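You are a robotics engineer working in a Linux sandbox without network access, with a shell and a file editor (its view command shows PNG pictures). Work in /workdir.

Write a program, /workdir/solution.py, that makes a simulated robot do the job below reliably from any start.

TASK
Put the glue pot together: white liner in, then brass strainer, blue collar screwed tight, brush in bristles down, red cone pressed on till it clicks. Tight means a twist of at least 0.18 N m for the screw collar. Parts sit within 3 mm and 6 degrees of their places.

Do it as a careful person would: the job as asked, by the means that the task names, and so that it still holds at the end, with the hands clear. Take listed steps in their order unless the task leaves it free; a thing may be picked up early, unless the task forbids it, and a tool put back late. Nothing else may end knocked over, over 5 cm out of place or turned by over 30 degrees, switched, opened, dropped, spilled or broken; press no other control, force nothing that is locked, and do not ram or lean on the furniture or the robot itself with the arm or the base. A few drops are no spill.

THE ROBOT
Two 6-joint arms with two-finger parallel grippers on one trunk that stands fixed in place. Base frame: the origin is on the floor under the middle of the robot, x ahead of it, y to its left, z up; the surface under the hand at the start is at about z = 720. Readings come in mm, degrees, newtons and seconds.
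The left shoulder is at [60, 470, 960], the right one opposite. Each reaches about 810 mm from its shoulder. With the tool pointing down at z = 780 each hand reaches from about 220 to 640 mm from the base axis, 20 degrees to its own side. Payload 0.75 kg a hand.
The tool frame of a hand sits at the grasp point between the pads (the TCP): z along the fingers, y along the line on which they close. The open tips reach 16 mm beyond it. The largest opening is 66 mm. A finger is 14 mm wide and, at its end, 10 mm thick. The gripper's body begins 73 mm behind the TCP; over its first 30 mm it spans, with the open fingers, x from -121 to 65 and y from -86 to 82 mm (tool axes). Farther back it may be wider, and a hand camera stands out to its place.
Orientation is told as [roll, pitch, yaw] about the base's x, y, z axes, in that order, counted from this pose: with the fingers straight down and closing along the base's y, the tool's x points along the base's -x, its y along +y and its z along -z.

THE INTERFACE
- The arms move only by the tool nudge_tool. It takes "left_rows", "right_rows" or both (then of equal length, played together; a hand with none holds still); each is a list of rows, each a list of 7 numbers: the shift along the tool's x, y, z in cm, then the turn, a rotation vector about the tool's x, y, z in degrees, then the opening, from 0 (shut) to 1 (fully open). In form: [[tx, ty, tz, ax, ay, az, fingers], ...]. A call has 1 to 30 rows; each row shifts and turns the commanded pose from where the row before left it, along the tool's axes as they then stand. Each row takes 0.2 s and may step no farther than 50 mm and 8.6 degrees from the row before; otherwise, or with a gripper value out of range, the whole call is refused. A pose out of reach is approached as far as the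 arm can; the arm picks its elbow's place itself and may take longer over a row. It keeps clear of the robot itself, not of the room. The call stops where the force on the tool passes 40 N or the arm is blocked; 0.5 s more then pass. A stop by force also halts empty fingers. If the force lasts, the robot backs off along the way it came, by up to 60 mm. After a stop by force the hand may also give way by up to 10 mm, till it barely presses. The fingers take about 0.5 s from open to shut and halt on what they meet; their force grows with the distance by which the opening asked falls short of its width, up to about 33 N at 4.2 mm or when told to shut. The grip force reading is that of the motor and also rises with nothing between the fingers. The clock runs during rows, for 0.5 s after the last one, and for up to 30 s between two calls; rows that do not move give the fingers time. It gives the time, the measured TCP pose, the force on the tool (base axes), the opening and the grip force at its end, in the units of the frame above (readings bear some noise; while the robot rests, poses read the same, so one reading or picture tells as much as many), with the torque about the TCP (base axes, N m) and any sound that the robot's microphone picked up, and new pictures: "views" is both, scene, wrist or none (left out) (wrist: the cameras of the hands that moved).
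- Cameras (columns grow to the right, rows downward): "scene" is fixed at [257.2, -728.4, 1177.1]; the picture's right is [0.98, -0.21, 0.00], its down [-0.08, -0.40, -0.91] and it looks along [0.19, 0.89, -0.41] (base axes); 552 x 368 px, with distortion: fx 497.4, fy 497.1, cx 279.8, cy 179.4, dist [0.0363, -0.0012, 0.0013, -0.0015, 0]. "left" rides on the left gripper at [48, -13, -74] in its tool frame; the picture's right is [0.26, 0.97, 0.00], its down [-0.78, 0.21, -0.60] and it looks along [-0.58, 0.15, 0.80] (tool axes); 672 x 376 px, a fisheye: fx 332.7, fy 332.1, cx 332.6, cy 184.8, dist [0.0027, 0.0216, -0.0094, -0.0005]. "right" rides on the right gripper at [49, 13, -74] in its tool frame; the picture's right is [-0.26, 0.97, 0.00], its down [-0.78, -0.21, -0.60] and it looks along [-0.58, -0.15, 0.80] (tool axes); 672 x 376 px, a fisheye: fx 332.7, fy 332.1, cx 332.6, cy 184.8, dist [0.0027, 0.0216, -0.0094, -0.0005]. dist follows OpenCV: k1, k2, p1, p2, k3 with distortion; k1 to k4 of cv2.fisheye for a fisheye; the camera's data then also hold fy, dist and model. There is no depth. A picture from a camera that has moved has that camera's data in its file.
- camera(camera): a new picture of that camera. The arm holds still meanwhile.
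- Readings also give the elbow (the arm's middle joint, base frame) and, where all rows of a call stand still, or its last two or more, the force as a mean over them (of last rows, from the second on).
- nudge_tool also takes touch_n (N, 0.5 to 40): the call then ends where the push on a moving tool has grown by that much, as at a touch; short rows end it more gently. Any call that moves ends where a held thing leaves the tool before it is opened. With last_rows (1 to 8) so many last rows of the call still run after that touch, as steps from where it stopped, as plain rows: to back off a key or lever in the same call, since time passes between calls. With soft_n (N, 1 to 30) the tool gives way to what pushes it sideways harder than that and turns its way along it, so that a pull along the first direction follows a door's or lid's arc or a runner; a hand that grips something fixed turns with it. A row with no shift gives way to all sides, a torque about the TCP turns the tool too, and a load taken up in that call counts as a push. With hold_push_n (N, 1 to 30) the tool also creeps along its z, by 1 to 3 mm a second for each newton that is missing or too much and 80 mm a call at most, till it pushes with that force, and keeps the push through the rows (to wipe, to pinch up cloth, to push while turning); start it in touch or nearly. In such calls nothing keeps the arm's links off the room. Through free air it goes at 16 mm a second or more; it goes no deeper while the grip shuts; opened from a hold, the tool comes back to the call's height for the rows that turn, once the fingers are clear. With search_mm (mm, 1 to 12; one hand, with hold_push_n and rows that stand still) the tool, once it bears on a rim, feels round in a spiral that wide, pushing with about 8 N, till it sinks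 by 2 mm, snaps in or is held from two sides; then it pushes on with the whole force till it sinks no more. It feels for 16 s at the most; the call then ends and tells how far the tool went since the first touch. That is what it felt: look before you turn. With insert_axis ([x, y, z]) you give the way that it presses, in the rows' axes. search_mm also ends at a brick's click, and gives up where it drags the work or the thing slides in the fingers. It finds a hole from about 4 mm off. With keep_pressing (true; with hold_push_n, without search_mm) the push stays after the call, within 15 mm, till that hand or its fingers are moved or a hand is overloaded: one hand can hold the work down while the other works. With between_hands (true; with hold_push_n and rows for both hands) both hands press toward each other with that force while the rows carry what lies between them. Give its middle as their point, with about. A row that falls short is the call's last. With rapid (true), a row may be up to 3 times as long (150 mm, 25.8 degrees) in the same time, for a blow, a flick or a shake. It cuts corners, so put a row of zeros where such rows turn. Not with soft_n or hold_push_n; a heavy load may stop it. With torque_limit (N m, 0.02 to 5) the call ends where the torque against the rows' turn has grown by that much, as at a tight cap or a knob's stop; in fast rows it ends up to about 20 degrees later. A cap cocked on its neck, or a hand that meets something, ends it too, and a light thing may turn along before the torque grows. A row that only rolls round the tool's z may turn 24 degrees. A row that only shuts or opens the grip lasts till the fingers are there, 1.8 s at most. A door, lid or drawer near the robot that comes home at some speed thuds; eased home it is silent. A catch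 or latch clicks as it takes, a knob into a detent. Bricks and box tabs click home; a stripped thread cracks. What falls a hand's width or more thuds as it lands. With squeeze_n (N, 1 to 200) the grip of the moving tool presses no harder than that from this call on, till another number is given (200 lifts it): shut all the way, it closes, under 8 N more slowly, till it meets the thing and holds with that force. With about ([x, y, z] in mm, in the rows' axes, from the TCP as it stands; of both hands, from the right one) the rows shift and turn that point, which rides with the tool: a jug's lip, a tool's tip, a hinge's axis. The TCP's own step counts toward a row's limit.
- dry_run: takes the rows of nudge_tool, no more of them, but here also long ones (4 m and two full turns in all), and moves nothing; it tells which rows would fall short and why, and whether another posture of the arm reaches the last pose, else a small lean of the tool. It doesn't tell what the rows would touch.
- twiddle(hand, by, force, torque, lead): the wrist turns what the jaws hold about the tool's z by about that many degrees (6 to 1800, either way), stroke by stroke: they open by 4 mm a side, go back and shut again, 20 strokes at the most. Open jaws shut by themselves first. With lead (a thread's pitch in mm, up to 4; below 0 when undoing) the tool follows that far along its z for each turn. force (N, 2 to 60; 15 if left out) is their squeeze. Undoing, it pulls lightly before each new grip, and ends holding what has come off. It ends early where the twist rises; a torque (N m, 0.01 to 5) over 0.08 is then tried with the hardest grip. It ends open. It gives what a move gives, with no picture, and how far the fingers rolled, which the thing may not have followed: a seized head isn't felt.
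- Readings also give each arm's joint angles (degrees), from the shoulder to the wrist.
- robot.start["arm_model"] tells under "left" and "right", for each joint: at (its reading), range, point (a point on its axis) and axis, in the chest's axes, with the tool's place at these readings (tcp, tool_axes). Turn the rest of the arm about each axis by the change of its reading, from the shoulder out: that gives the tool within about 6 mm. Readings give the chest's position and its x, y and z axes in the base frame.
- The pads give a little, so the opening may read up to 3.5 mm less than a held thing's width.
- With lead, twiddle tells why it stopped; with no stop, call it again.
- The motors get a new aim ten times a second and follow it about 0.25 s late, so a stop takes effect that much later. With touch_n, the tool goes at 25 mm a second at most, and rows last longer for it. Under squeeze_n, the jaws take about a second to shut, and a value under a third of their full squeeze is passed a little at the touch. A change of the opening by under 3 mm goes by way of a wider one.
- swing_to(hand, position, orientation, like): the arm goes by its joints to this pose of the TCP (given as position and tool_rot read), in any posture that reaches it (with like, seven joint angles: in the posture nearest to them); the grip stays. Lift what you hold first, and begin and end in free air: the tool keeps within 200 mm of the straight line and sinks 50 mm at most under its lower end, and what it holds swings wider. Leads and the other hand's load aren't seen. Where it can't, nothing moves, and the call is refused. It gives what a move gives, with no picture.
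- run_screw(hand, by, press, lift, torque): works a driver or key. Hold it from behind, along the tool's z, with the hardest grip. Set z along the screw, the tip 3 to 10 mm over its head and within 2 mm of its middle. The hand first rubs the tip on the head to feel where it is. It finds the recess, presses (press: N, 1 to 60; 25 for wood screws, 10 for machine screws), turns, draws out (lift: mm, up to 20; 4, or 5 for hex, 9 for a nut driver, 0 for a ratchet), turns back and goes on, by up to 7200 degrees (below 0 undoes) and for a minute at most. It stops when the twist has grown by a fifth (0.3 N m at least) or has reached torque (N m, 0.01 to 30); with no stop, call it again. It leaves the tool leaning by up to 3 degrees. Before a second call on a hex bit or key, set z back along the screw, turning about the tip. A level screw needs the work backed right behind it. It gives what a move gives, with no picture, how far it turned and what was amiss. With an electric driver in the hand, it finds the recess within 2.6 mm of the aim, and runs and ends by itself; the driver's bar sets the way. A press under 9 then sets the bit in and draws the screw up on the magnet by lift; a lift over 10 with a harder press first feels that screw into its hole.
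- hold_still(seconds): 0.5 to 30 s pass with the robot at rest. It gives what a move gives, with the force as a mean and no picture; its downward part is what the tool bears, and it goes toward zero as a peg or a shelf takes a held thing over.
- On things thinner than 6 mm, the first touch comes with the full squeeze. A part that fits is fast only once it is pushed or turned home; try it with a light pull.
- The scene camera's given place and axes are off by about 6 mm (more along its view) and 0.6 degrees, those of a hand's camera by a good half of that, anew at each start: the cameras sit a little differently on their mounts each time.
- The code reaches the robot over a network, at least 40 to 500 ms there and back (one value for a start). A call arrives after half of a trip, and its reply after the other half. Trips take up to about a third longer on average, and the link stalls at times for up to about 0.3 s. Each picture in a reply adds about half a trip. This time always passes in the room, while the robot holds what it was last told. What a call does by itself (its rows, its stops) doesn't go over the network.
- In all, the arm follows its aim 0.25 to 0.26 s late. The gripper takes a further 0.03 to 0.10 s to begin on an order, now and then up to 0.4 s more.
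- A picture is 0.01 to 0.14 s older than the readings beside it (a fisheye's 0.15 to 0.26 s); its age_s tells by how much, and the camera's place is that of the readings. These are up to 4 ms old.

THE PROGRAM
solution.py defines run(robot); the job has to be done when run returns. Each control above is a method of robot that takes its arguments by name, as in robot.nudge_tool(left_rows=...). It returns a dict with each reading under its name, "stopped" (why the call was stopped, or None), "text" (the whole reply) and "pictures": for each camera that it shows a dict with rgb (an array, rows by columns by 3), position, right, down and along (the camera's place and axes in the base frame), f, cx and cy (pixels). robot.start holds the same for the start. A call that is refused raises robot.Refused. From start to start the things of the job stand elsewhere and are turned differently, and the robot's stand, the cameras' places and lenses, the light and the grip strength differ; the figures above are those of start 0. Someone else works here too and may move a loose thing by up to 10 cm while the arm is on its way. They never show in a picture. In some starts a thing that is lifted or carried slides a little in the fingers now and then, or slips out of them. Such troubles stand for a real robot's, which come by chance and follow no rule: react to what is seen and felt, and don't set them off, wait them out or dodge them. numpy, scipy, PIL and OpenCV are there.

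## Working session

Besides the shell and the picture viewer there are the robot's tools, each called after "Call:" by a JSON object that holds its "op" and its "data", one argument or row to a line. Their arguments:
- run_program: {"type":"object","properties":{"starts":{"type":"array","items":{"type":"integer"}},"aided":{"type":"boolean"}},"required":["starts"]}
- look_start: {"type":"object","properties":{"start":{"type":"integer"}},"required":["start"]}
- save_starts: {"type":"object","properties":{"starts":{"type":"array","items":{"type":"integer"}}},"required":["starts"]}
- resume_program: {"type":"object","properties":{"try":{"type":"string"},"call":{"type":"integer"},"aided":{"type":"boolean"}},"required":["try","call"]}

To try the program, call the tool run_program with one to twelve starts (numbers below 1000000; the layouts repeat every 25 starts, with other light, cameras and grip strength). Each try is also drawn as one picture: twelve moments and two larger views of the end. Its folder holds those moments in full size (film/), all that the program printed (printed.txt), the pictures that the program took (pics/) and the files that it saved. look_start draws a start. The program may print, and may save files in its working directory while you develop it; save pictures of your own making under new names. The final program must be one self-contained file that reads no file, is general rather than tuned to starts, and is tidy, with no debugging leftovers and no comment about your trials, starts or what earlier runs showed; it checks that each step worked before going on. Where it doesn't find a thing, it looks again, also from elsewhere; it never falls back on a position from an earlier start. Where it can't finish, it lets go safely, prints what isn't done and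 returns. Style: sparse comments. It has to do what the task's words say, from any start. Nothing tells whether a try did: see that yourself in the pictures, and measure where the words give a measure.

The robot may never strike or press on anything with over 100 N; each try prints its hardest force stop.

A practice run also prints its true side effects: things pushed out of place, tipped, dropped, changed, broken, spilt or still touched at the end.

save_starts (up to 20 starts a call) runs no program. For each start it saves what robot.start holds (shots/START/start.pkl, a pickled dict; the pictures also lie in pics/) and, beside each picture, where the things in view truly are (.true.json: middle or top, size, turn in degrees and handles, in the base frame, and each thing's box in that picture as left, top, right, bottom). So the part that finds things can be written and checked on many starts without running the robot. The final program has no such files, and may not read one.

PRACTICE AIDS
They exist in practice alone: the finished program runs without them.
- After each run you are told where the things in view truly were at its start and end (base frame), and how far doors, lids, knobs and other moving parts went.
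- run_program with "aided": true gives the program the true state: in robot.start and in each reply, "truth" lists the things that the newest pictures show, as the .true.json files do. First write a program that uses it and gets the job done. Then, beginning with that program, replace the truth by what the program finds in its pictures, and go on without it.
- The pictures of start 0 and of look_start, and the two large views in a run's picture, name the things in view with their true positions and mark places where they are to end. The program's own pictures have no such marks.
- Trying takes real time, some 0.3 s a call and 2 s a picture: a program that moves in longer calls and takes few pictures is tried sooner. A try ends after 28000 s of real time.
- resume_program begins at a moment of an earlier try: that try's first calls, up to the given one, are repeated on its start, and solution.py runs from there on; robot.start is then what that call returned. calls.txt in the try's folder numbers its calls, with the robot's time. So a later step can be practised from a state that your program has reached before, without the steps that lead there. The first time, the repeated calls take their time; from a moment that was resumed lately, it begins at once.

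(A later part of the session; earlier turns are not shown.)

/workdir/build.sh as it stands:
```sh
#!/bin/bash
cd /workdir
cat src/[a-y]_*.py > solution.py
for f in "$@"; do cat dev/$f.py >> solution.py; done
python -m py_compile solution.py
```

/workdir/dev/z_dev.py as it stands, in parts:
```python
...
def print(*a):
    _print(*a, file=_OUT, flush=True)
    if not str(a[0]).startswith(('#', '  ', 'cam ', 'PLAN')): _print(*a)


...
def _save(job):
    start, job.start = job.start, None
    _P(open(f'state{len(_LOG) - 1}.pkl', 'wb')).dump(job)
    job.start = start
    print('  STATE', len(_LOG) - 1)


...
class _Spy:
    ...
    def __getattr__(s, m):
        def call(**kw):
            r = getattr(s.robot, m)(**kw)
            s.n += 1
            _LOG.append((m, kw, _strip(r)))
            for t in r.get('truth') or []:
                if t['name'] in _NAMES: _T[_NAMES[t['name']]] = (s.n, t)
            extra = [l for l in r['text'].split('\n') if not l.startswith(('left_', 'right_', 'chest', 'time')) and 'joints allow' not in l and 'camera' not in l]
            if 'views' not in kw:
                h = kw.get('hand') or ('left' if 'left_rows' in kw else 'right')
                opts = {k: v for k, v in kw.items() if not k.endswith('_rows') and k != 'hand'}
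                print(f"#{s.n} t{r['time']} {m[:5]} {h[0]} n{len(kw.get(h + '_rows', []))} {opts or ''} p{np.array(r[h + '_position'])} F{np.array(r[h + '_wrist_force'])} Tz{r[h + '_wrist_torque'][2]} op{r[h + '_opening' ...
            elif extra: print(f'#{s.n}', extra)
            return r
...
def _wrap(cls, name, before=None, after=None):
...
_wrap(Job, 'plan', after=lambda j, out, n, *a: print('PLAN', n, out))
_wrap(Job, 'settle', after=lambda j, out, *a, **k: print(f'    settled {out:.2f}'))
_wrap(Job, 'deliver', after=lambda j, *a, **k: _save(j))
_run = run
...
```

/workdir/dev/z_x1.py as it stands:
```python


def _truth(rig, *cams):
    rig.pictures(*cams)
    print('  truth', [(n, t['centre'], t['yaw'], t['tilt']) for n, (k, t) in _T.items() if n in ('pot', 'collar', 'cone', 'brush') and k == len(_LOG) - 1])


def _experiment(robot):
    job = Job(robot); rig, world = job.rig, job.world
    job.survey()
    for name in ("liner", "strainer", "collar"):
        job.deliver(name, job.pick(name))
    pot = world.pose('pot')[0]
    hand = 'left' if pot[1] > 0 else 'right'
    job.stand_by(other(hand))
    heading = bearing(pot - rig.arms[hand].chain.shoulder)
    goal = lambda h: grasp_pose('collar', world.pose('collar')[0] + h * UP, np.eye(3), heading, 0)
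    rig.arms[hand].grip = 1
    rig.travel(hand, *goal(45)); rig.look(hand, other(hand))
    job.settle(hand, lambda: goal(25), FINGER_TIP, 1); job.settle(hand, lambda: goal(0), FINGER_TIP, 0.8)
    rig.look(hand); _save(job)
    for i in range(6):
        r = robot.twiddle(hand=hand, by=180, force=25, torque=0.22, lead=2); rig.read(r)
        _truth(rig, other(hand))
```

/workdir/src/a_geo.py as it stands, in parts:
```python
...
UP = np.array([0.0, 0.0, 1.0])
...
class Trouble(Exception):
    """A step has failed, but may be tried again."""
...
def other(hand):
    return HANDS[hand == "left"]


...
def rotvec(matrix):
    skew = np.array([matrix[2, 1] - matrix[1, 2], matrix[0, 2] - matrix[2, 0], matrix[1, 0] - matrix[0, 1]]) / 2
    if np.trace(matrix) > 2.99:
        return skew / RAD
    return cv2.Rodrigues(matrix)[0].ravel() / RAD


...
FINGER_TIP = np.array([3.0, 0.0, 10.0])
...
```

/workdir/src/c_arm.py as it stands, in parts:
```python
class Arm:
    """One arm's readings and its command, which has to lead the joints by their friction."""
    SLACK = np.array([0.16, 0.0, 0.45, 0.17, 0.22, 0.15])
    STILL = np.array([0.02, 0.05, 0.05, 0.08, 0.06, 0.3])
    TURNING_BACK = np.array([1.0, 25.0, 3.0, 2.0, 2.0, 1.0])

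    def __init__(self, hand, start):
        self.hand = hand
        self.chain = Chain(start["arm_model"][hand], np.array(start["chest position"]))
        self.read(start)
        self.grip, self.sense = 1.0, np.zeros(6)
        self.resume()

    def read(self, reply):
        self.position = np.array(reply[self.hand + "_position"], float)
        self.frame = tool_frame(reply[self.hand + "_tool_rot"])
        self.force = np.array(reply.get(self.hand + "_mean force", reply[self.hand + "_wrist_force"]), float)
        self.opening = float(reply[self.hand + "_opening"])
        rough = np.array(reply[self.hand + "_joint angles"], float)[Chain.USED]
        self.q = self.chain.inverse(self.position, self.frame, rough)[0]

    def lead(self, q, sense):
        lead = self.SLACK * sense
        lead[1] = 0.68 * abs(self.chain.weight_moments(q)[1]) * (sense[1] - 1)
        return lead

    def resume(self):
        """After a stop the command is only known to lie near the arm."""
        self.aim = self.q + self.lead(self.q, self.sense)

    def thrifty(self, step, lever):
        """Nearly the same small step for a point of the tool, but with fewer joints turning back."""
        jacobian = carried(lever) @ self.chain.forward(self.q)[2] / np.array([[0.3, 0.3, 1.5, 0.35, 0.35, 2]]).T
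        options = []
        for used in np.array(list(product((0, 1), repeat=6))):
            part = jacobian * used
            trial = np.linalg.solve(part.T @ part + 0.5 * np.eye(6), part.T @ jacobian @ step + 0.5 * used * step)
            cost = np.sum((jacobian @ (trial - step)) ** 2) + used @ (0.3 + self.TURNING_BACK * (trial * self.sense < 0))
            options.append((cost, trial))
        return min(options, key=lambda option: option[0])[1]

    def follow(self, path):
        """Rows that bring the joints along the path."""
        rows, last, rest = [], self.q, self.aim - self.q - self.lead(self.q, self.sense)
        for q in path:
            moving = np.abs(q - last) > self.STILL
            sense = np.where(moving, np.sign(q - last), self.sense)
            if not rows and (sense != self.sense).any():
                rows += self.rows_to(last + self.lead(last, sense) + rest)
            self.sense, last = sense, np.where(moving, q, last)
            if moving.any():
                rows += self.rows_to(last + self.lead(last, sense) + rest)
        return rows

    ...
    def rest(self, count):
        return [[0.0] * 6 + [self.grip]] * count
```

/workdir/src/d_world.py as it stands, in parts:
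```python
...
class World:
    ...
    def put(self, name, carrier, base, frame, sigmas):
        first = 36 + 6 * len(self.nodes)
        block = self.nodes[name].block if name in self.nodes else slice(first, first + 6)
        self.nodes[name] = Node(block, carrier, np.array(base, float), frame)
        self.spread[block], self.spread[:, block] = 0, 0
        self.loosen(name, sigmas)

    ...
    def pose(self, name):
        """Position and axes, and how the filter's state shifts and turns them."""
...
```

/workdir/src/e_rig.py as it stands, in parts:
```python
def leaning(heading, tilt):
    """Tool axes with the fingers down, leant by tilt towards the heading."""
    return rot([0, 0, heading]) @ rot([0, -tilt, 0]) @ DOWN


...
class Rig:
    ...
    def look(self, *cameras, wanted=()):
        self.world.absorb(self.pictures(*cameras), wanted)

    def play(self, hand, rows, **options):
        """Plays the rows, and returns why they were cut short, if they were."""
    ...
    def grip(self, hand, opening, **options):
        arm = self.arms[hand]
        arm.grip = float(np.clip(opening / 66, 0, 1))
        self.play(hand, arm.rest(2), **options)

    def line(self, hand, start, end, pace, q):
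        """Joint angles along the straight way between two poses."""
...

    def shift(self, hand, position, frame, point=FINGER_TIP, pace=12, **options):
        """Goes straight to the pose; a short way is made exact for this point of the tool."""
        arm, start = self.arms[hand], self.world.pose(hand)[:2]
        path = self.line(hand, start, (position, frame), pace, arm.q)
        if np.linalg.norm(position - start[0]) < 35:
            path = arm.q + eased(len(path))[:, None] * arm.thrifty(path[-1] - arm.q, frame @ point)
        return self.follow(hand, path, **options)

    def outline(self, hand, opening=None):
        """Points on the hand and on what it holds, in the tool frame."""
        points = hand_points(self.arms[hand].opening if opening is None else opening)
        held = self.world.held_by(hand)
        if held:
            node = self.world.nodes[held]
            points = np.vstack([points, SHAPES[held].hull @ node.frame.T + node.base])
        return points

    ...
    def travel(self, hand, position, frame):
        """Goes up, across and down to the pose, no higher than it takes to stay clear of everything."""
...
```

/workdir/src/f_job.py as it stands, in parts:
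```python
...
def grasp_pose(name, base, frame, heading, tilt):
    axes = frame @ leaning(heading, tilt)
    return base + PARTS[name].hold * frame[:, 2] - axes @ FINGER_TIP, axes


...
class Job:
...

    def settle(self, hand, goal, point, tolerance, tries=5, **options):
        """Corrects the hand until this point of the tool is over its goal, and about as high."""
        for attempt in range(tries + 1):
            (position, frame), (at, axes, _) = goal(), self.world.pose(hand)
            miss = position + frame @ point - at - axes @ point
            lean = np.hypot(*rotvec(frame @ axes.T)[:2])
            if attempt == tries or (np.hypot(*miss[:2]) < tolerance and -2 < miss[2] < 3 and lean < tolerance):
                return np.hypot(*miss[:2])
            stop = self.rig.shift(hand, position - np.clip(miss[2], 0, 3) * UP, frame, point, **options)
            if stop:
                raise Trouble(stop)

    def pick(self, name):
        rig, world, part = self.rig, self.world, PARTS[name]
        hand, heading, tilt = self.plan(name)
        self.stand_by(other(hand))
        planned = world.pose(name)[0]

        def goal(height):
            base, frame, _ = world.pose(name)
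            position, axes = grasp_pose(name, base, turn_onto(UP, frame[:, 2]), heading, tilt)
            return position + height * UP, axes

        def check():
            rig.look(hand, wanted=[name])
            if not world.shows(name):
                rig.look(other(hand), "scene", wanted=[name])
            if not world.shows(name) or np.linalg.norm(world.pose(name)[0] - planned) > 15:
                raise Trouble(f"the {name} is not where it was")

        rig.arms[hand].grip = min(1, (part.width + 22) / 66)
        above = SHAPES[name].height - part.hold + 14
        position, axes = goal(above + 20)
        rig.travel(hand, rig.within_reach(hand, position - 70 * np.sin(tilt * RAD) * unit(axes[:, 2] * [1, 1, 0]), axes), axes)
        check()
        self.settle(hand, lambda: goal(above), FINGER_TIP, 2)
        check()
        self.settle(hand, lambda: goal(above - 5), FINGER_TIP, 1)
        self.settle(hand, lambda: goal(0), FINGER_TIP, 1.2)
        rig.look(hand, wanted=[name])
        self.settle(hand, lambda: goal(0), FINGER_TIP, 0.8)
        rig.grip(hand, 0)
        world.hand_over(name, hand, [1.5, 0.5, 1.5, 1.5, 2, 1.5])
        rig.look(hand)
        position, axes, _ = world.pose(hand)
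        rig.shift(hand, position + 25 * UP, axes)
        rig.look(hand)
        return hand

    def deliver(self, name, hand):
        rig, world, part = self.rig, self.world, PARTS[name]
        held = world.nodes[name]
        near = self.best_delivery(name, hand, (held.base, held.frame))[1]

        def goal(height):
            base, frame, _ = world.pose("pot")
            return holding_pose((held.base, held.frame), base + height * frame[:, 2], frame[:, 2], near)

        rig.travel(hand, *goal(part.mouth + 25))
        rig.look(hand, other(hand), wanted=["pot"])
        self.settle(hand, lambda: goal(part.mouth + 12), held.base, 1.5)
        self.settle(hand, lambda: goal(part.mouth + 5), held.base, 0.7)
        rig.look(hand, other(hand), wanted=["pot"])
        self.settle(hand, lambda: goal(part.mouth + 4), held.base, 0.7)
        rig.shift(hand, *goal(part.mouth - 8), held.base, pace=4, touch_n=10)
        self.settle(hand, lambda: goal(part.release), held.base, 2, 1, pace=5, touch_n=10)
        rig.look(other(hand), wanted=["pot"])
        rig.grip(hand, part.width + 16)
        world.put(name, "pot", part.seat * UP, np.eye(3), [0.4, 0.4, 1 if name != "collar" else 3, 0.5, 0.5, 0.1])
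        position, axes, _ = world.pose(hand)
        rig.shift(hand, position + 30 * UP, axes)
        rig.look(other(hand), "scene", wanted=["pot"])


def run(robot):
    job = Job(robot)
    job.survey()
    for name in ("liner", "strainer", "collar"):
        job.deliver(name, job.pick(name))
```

Call:
{"op": "resume_program", "data": {
  "try": "010_start0",
  "call": 41,
  "aided": true
}}

```text
start 0: the program ran to its end; ended at 107 s after 3 calls; force stops 0; side effects: none; picture: runs/011_start0/film.png
truly, at the start (base frame, mm): glue pot middle [457.0, -91.0, 759.0], turned -86.0 degrees; liner middle [526.0, 185.0, 755.0], turned -6.0 degrees; strainer middle [539.0, 60.0, 755.0], turned -27.0 degrees; pot brush middle [414.0, 47.0, 777.0], turned 87.0 degrees; screw collar middle [444.0, -239.0, 740.0], turned 71.0 degrees; cone cap middle [533.0, -221.0, 748.0], turned 46.0 degrees; brush holder middle [592.0, -60.0, 749.0], turned -90.0 degrees; gluer switch middle [682.0, 205.0, 831.0], turned to -45.0 degrees (shut -45.0, open 45.0); belt switch middle [682.0, 262.0, 831.0], turned to -45.0 degrees (shut -45.0, open 45.0); belt speed dial middle [682.0, 319.0, 831.0], turned to -45.0 degrees (shut -45.0, open 45.0)
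truly, at the end (base frame, mm): glue pot middle [457.0, -91.0, 759.0], turned -86.0 degrees; liner middle [457.0, -91.0, 773.0], turned -115.0 degrees; strainer middle [539.0, 60.0, 755.0], turned -27.0 degrees; pot brush middle [414.0, 47.0, 777.0], turned 87.0 degrees; screw collar middle [444.0, -239.0, 740.0], turned 71.0 degrees; cone cap middle [533.0, -221.0, 748.0], turned 46.0 degrees; brush holder middle [592.0, -60.0, 749.0], turned -90.0 degrees; gluer switch middle [682.0, 205.0, 831.0], turned to -45.0 degrees (shut -45.0, open 45.0); belt switch middle [682.0, 262.0, 831.0], turned to -45.0 degrees (shut -45.0, open 45.0)
truly, parts that move: gluer switch turns from -45 (shut) to 45 (open) degrees: -45 at the start, -45 to -45 on the way, -45 at the end; belt switch turns from -45 (shut) to 45 (open) degrees: -45 at the start, -45 to -45 on the way, -45 at the end; belt speed dial turns from -45 (shut) to 45 (open) degrees: -45 at the start, -45 to -45 on the way, -45 at the end; heater switch turns from -45 (shut) to 45 (open) degrees: -45 at the start, -45 to -45 on the way, -45 at the end; temperature dial turns from -45 (shut) to 45 (open) degrees: 0 at the start, 0 to 0 on the way, 0 at the end
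['stopped', 'text', 'time', 'left_position', 'left_tool_rot', 'left_wrist_force', 'left_mean force', 'left_wrist_torque', 'left_opening', 'left_finger_force', 'left_joint angles', 'left_elbow', 'right_position', 'right_tool_rot', 'right_wrist_force', 'right_mean force', 'right_wrist_torque', 'right_opening', 'right_finger_force', 'right_joint angles', 'right_elbow', "left joints allow a turn about the tool's z of", "right joints allow a turn about the tool's z of", 'chest position', 'chest axes', 'truth', 'pictures', 'arm_model']
truth [('pot', [457.0, -91.0, 759.0], -86.0, 0), ('liner', [458.0, -91.0, 838.0], -116.0, 0)]
truth [('pot', [457.0, -91.0, 759.0], -86.0, 0), ('liner', [458.0, -92.0, 774.0], -115.0, 1)]
time: 104.4
left_position: [449.2, -94.7, 814.7]
left_tool_rot: [1.6, -36.7, -60.9]
left_wrist_force: [2.0, -2.7, 5.5]
left_mean force: [0.17, -1.06, 4.37]
left_wrist_torque: [0.2, 0.25, -0.13]
left_opening: 49.4
left_finger_force: 32.8
left_joint angles: [54.8, 56.8, 0.0, 52.6, 3.5, 34.0, -7.8]
left_elbow: [222.3, 238.4, 1073.6]
right_position: [361.7, -390.0, 993.6]
right_tool_rot: [-0.2, -16.4, 72.8]
right_wrist_force: [1.7, -0.1, 1.1]
right_mean force: [1.1, 0.05, -0.26]
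right_wrist_torque: [-0.01, 0.17, 0.02]
right_opening: 65.9
right_finger_force: 0.0
right_joint angles: [5.3, -11.8, 0.0, 117.5, 16.2, 68.6, -72.7]
right_elbow: [56.7, -470.2, 1265.3]
left joints allow a turn about the tool's z of: [160.0, -180.0]
the left tool went since the first touch: [-1.3, 0.4, -58.4]
chest position: [-0.1, 0.4, 960.1]
chest axes: [[1.0, 0.0, 0.0002], [0.0, 1.0, -0.0002], [-0.0002, 0.0002, 1.0]]
stopped in row 10 (left hand): it sank and bears again, or is held from two sides; the commanded pose is now the measured one
truth [('pot', [457.0, -91.0, 759.0], -86.0, 0), ('liner', [457.0, -91.0, 773.0], -115.0, 0)]
real 21 cpu 1 calls 3
```

Call:
{"op": "resume_program", "data": {
  "try": "010_start1",
  "call": 46,
  "aided": true
}}

```text
start 1: the program ran to its end; ended at 120 s after 3 calls; force stops 0; side effects: none; picture: runs/012_start1/film.png
truly, at the start (base frame, mm): glue pot middle [359.0, 35.0, 759.0], turned -81.0 degrees; liner middle [495.0, 143.0, 755.0], turned -8.0 degrees; strainer middle [436.0, 223.0, 755.0], turned -126.0 degrees; pot brush middle [329.0, -109.0, 777.0], turned -15.0 degrees; screw collar middle [492.0, -49.0, 740.0], turned -70.0 degrees; cone cap middle [403.0, -137.0, 748.0], turned -76.0 degrees; gluer switch middle [582.0, 305.0, 831.0], turned to -45.0 degrees (shut -45.0, open 45.0); belt switch middle [582.0, 362.0, 831.0], turned to -45.0 degrees (shut -45.0, open 45.0); belt speed dial middle [582.0, 419.0, 831.0], turned to -45.0 degrees (shut -45.0, open 45.0); heater switch middle [582.0, 476.0, 831.0], turned to -45.0 degrees (shut -45.0, open 45.0); brush holder middle [492.0, 40.0, 749.0], turned -90.0 degrees; temperature dial middle [582.0, 533.0, 831.0], turned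 to 0.0 degrees (shut -45.0, open 45.0)
truly, at the end (base frame, mm): glue pot middle [359.0, 34.0, 759.0], turned -81.0 degrees; liner middle [338.0, 190.0, 744.0], turned 6.0 degrees; strainer middle [436.0, 223.0, 755.0], turned -126.0 degrees; pot brush middle [329.0, -109.0, 777.0], turned -15.0 degrees; screw collar middle [492.0, -49.0, 740.0], turned -70.0 degrees; cone cap middle [403.0, -137.0, 748.0], turned -76.0 degrees; brush holder middle [492.0, 40.0, 749.0], turned -90.0 degrees; gluer switch middle [582.0, 305.0, 831.0], turned to -45.0 degrees (shut -45.0, open 45.0); belt switch middle [582.0, 362.0, 831.0], turned to -45.0 degrees (shut -45.0, open 45.0)
truly, parts that move: gluer switch turns from -45 (shut) to 45 (open) degrees: -45 at the start, -45 to -45 on the way, -45 at the end; belt switch turns from -45 (shut) to 45 (open) degrees: -45 at the start, -45 to -45 on the way, -45 at the end; belt speed dial turns from -45 (shut) to 45 (open) degrees: -45 at the start, -45 to -45 on the way, -45 at the end; heater switch turns from -45 (shut) to 45 (open) degrees: -45 at the start, -45 to -45 on the way, -45 at the end; temperature dial turns from -45 (shut) to 45 (open) degrees: 0 at the start, 0 to 0 on the way, 0 at the end
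['stopped', 'text', 'time', 'left_position', 'left_tool_rot', 'left_wrist_force', 'left_wrist_torque', 'left_opening', 'left_finger_force', 'left_joint angles', 'left_elbow', 'right_position', 'right_tool_rot', 'right_wrist_force', 'right_wrist_torque', 'right_opening', 'right_finger_force', 'right_joint angles', 'right_elbow', "left joints allow a turn about the tool's z of", 'chest position', 'chest axes', 'truth', 'pictures', 'arm_model']
truth [('pot', [359.0, 35.0, 759.0], -81.0, 0), ('liner', [359.0, 34.0, 840.0], -27.0, 2)]
truth [('pot', [359.0, 34.0, 759.0], -81.0, 0), ('liner', [361.0, 25.0, 834.0], -21.0, 1)]
time: 117.6
left_position: [360.1, 21.8, 866.0]
left_tool_rot: [-4.9, -5.3, -51.8]
left_wrist_force: [0.1, -2.1, 10.0]
left_mean force: [-0.1, 1.41, 8.16]
left_wrist_torque: [-0.06, -0.02, -0.04]
left_opening: 49.5
left_finger_force: 25.3
left_joint angles: [54.5, 38.8, 0.0, 69.1, 5.1, 66.6, 0.6]
left_elbow: [194.3, 277.3, 1158.1]
right_position: [360.2, -375.0, 988.5]
right_tool_rot: [-1.1, -17.9, 90.1]
right_wrist_force: [0.8, -0.3, 0.4]
right_mean force: [1.0, 0.22, -0.28]
right_wrist_torque: [-0.02, 0.02, -0.06]
right_opening: 66.1
right_finger_force: 0.1
right_joint angles: [6.4, -9.1, 0.0, 116.0, 18.7, 70.9, -89.4]
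right_elbow: [72.5, -470.5, 1264.5]
left joints allow a turn about the tool's z of: [170.0, -170.0]
the left tool went since the first touch: [1.5, -4.4, -5.0]
chest position: [-0.3, 0.2, 959.9]
chest axes: [[1.0, 0.0, 0.0002], [0.0, 1.0, 0.0], [-0.0002, 0.0, 1.0]]
truth [('pot', [359.0, 34.0, 759.0], -81.0, 0), ('liner', [338.0, 190.0, 744.0], 6.0, 87)]
real 36 cpu 1 calls 3
```

```bash
cd /workdir && python - <<'EOF'
import re
p='src/c_arm.py'; s=open(p).read()
a=s.index('    def thrifty'); b=s.index('    def follow')
s=s[:a]+s[b:]
s=s.replace("    TURNING_BACK = np.array([1.0, 25.0, 3.0, 2.0, 2.0, 1.0])\n","")
s=s.replace('''        self.grip, self.sense = 1.0, np.zeros(6)
        self.resume()
''','''        self.grip = 1.0
        self.resume()
''')
s=s.replace('''        """After a stop the command is only known to lie near the arm."""
        self.aim = self.q + self.lead(self.q, self.sense)
''','''        """After a stop the command lies where the arm is, with no lead on any joint."""
        self.aim, self.sense = self.q, np.eye(6)[1]
''')
open(p,'w').write(s)

p='src/e_rig.py'; s=open(p).read()
a=s.index('    def shift'); b=s.index('    def outline')
s=s[:a]+'''    def shift(self, hand, position, frame, pace=12, **options):
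        path = self.line(hand, self.world.pose(hand)[:2], (position, frame), pace, self.arms[hand].q)
        return self.follow(hand, path, **options)

    def rise(self, hand, height):
        position, frame, _ = self.world.pose(hand)
        self.shift(hand, position + height * UP, frame)

    def hop(self, hand, position, frame, height=18):
        """Comes down on the pose from above, so that each joint already leans the way on down."""
        start = self.world.pose(hand)[:2]
        above = np.r_[position[:2], max(position[2] + height, start[0][2])], frame
        path = self.line(hand, start, above, 14, self.arms[hand].q)
        stop = self.follow(hand, path + self.line(hand, above, (position, frame), 10, path[-1]))
        if stop:
            raise Trouble(stop)

    def press(self, hand, force, **options):
        """Pushes straight down till nothing gives any more."""
        arm = self.arms[hand]
        down = [float(v) for v in -self.world.pose(hand)[1][2]]
        self.play(hand, arm.rest(5), hold_push_n=force, insert_axis=down, **options)
        arm.resume()

'''+s[b:]
open(p,'w').write(s)

p='src/f_job.py'; s=open(p).read()
a=s.index('    def settle'); b=s.index('    def pick')
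s=s[:a]+'''    def settle(self, hand, goal, point, tolerance, look, tries=4):
        """Corrects the hand until this point of the tool is over its goal, and about as high."""
        for attempt in range(tries):
            self.rig.hop(hand, *goal())
            look()
            (position, frame), (at, axes, _) = goal(), self.world.pose(hand)
            miss = position + frame @ point - at - axes @ point
            lean = np.hypot(*rotvec(frame @ axes.T)[:2])
            print("    miss", miss, round(lean, 1))
            if max(np.hypot(*miss[:2]), 1.3 * lean, abs(miss[2]) / 2.5) < tolerance + 0.3 * attempt:
                return
        raise Trouble(f"the {hand} hand does not settle")

'''+s[b:]
a=s.index('        check()\n        self.settle(hand, lambda: goal(above), FINGER_TIP, 2)'); b=s.index('        rig.grip(hand, 0)')
s=s[:a]+'''        check()
        self.settle(hand, lambda: goal(above), FINGER_TIP, 1.5, check)
        rig.shift(hand, *goal(0), pace=8)
        rig.look(hand, wanted=[name])
'''+s[b:]
s=s.replace('''        position, axes, _ = world.pose(hand)
        rig.shift(hand, position + 25 * UP, axes)
''','''        rig.rise(hand, 25)
''')
a=s.index('        rig.travel(hand, *goal(part.mouth + 25))'); b=s.index('def run(')
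s=s[:a]+'''        def look():
            rig.look(hand, other(hand), wanted=["pot"])

        rig.travel(hand, *goal(part.mouth + 30))
        look()
        self.settle(hand, lambda: goal(part.mouth + 7), held.base, 1.2, look)
        rig.press(hand, 6, search_mm=4)
        look()
        rig.grip(hand, part.width + 16)
        world.put(name, "pot", part.seat * UP, np.eye(3), [0.4, 0.4, 1 if name != "collar" else 3, 0.5, 0.5, 0.1])
        rig.rise(hand, 30)
        rig.look(other(hand), "scene", wanted=["pot"])


'''+s[b:]
open(p,'w').write(s)
p='dev/z_dev.py'; s=open(p).read()
s=s.replace("_wrap(Job, 'settle', after=lambda j, out, *a, **k: print(f'    settled {out:.2f}'))\n","")
s=s.replace("if not l.startswith(('left_', 'right_', 'chest', 'time'))","if l and not l.startswith(('left_', 'right_', 'chest', 'time'))")
open(p,'w').write(s)
p='dev/z_x1.py'; s=open(p).read()
s=s.replace("""    goal = lambda h: grasp_pose('collar', world.pose('collar')[0] + h * UP, np.eye(3), heading, 0)
""","""    goal = lambda h: (world.pose('pot')[0] + (75.4 + 28 + h) * UP, leaning(heading, 0))
""")
s=s.replace("""    job.settle(hand, lambda: goal(25), FINGER_TIP, 1); job.settle(hand, lambda: goal(0), FINGER_TIP, 0.8)
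    rig.look(hand); _save(job)
""","""    job.settle(hand, lambda: goal(25), np.array([0, 0, 10.]), 0.9, lambda: rig.look(hand, other(hand)))
    rig.shift(hand, *goal(0), pace=8)
    rig.look(hand, other(hand)); _save(job)
""")
open(p,'w').write(s)
EOF
./build.sh z_dev z_x1
```

```text
(no output)
```

Call:
{"op": "run_program", "data": {
  "starts": [0,1,14],
  "aided": true
}}

```text
start 0: the program ran to its end; ended at 58 s after 15 calls; force stops 0; side effects: none; picture: runs/013_start0/film.png
truly, at the start (base frame, mm): glue pot middle [457.0, -91.0, 759.0], turned -86.0 degrees; liner middle [526.0, 185.0, 755.0], turned -6.0 degrees; strainer middle [539.0, 60.0, 755.0], turned -27.0 degrees; pot brush middle [414.0, 47.0, 777.0], turned 87.0 degrees; screw collar middle [444.0, -239.0, 740.0], turned 71.0 degrees; cone cap middle [533.0, -221.0, 748.0], turned 46.0 degrees; brush holder middle [592.0, -60.0, 749.0], turned -90.0 degrees; gluer switch middle [682.0, 205.0, 831.0], turned to -45.0 degrees (shut -45.0, open 45.0); belt switch middle [682.0, 262.0, 831.0], turned to -45.0 degrees (shut -45.0, open 45.0); belt speed dial middle [682.0, 319.0, 831.0], turned to -45.0 degrees (shut -45.0, open 45.0)
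truly, at the end (base frame, mm): glue pot middle [457.0, -91.0, 759.0], turned -86.0 degrees; liner middle [522.0, 269.0, 755.0], turned 0.0 degrees; strainer middle [539.0, 60.0, 755.0], turned -27.0 degrees; pot brush middle [414.0, 47.0, 777.0], turned 87.0 degrees; screw collar middle [444.0, -239.0, 740.0], turned 71.0 degrees; cone cap middle [533.0, -221.0, 748.0], turned 46.0 degrees; gluer switch middle [682.0, 205.0, 831.0], turned to -45.0 degrees (shut -45.0, open 45.0); belt switch middle [682.0, 262.0, 831.0], turned to -45.0 degrees (shut -45.0, open 45.0); brush holder middle [592.0, -60.0, 749.0], turned -90.0 degrees; belt speed dial middle [682.0, 319.0, 831.0], turned to -45.0 degrees (shut -45.0, open 45.0); heater switch middle [682.0, 376.0, 831.0], turned to -45.0 degrees (shut -45.0, open 45.0); temperature dial middle [682.0, 433.0, 831.0], turned to 0.0 degrees (shut -45.0, open 45.0)
truly, parts that move: gluer switch turns from -45 (shut) to 45 (open) degrees: -45 at the start, -45 to -45 on the way, -45 at the end; belt switch turns from -45 (shut) to 45 (open) degrees: -45 at the start, -45 to -45 on the way, -45 at the end; belt speed dial turns from -45 (shut) to 45 (open) degrees: -45 at the start, -45 to -45 on the way, -45 at the end; heater switch turns from -45 (shut) to 45 (open) degrees: -45 at the start, -45 to -45 on the way, -45 at the end; temperature dial turns from -45 (shut) to 45 (open) degrees: 0 at the start, 0 to 0 on the way, 0 at the end
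Traceback (most recent call last):
  File "solution.py", line 1268, in run
    globals().get('_experiment', _run)(spy)
    ~~~~~~~~~~~~~~~~~~~~~~~~~~~~~~~~~~^^^^^
  File "solution.py", line 1284, in _experiment
    job.deliver(name, job.pick(name))
                      ~~~~~~~~^^^^^^
  File "solution.py", line 1119, in pick
    check()
    ~~~~~^^
  File "solution.py", line 1113, in check
    raise Trouble(f"the {name} is not where it was")
<run_path>.Trouble: the liner is not where it was

real 87 cpu 22 calls 15

start 1: the program ran to its end; ended at 413 s after 97 calls; force stops 0; side effects: gp collar is still touched; picture: runs/013_start1/film.png
truly, at the start (base frame, mm): glue pot middle [359.0, 35.0, 759.0], turned -81.0 degrees; liner middle [495.0, 143.0, 755.0], turned -8.0 degrees; strainer middle [436.0, 223.0, 755.0], turned -126.0 degrees; pot brush middle [329.0, -109.0, 777.0], turned -15.0 degrees; screw collar middle [492.0, -49.0, 740.0], turned -70.0 degrees; cone cap middle [403.0, -137.0, 748.0], turned -76.0 degrees; gluer switch middle [582.0, 305.0, 831.0], turned to -45.0 degrees (shut -45.0, open 45.0); belt switch middle [582.0, 362.0, 831.0], turned to -45.0 degrees (shut -45.0, open 45.0); belt speed dial middle [582.0, 419.0, 831.0], turned to -45.0 degrees (shut -45.0, open 45.0); heater switch middle [582.0, 476.0, 831.0], turned to -45.0 degrees (shut -45.0, open 45.0); brush holder middle [492.0, 40.0, 749.0], turned -90.0 degrees; temperature dial middle [582.0, 533.0, 831.0], turned to 0.0 degrees (shut -45.0, open 45.0)
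truly, at the end (base frame, mm): glue pot middle [365.0, 36.0, 759.0], turned -87.0 degrees; strainer middle [365.0, 37.0, 781.0], turned -172.0 degrees; pot brush middle [329.0, -109.0, 777.0], turned -15.0 degrees; screw collar middle [365.0, 36.0, 813.0], turned -168.0 degrees; cone cap middle [403.0, -137.0, 748.0], turned -76.0 degrees; brush holder middle [492.0, 40.0, 749.0], turned -90.0 degrees; gluer switch middle [582.0, 305.0, 831.0], turned to -45.0 degrees (shut -45.0, open 45.0); belt switch middle [582.0, 362.0, 831.0], turned to -45.0 degrees (shut -45.0, open 45.0)
truly, parts that move: gluer switch turns from -45 (shut) to 45 (open) degrees: -45 at the start, -45 to -45 on the way, -45 at the end; belt switch turns from -45 (shut) to 45 (open) degrees: -45 at the start, -45 to -45 on the way, -45 at the end; belt speed dial turns from -45 (shut) to 45 (open) degrees: -45 at the start, -45 to -45 on the way, -45 at the end; heater switch turns from -45 (shut) to 45 (open) degrees: -45 at the start, -45 to -45 on the way, -45 at the end; temperature dial turns from -45 (shut) to 45 (open) degrees: 0 at the start, 0 to 0 on the way, 0 at the end
real 701 cpu 55 calls 97

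start 14: the program ran to its end; ended at 54 s after 15 calls; force stops 0; side effects: none; picture: runs/013_start14/film.png
truly, at the start (base frame, mm): glue pot middle [361.0, 79.0, 759.0], turned -171.0 degrees; liner middle [486.0, 218.0, 755.0], turned 165.0 degrees; strainer middle [478.0, 133.0, 755.0], turned 102.0 degrees; pot brush middle [367.0, 210.0, 777.0], turned -137.0 degrees; screw collar middle [357.0, -144.0, 740.0], turned -137.0 degrees; cone cap middle [436.0, -58.0, 748.0], turned 162.0 degrees; gluer switch middle [582.0, 305.0, 831.0], turned to -45.0 degrees (shut -45.0, open 45.0); belt switch middle [582.0, 362.0, 831.0], turned to -45.0 degrees (shut -45.0, open 45.0); belt speed dial middle [582.0, 419.0, 831.0], turned to -45.0 degrees (shut -45.0, open 45.0); heater switch middle [582.0, 476.0, 831.0], turned to -45.0 degrees (shut -45.0, open 45.0); brush holder middle [492.0, 40.0, 749.0], turned -90.0 degrees; temperature dial middle [582.0, 533.0, 831.0], turned to 0.0 degrees (shut -45.0, open 45.0)
truly, at the end (base frame, mm): glue pot middle [361.0, 79.0, 759.0], turned -171.0 degrees; liner middle [409.0, 188.0, 755.0], turned 159.0 degrees; strainer middle [478.0, 133.0, 755.0], turned 102.0 degrees; pot brush middle [367.0, 210.0, 777.0], turned -137.0 degrees; screw collar middle [357.0, -144.0, 740.0], turned -137.0 degrees; cone cap middle [436.0, -58.0, 748.0], turned 162.0 degrees; gluer switch middle [582.0, 305.0, 831.0], turned to -45.0 degrees (shut -45.0, open 45.0); belt switch middle [582.0, 362.0, 831.0], turned to -45.0 degrees (shut -45.0, open 45.0); brush holder middle [492.0, 40.0, 749.0], turned -90.0 degrees; belt speed dial middle [582.0, 419.0, 831.0], turned to -45.0 degrees (shut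 -45.0, open 45.0); heater switch middle [582.0, 476.0, 831.0], turned to -45.0 degrees (shut -45.0, open 45.0); temperature dial middle [582.0, 533.0, 831.0], turned to 0.0 degrees (shut -45.0, open 45.0)
truly, parts that move: gluer switch turns from -45 (shut) to 45 (open) degrees: -45 at the start, -45 to -45 on the way, -45 at the end; belt switch turns from -45 (shut) to 45 (open) degrees: -45 at the start, -45 to -45 on the way, -45 at the end; belt speed dial turns from -45 (shut) to 45 (open) degrees: -45 at the start, -45 to -45 on the way, -45 at the end; heater switch turns from -45 (shut) to 45 (open) degrees: -45 at the start, -45 to -45 on the way, -45 at the end; temperature dial turns from -45 (shut) to 45 (open) degrees: 0 at the start, 0 to 0 on the way, 0 at the end
Traceback (most recent call last):
  File "solution.py", line 1268, in run
    globals().get('_experiment', _run)(spy)
    ~~~~~~~~~~~~~~~~~~~~~~~~~~~~~~~~~~^^^^^
  File "solution.py", line 1284, in _experiment
    job.deliver(name, job.pick(name))
                      ~~~~~~~~^^^^^^
  File "solution.py", line 1119, in pick
    check()
    ~~~~~^^
  File "solution.py", line 1113, in check
    raise Trouble(f"the {name} is not where it was")
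<run_path>.Trouble: the liner is not where it was

real 86 cpu 22 calls 15
```

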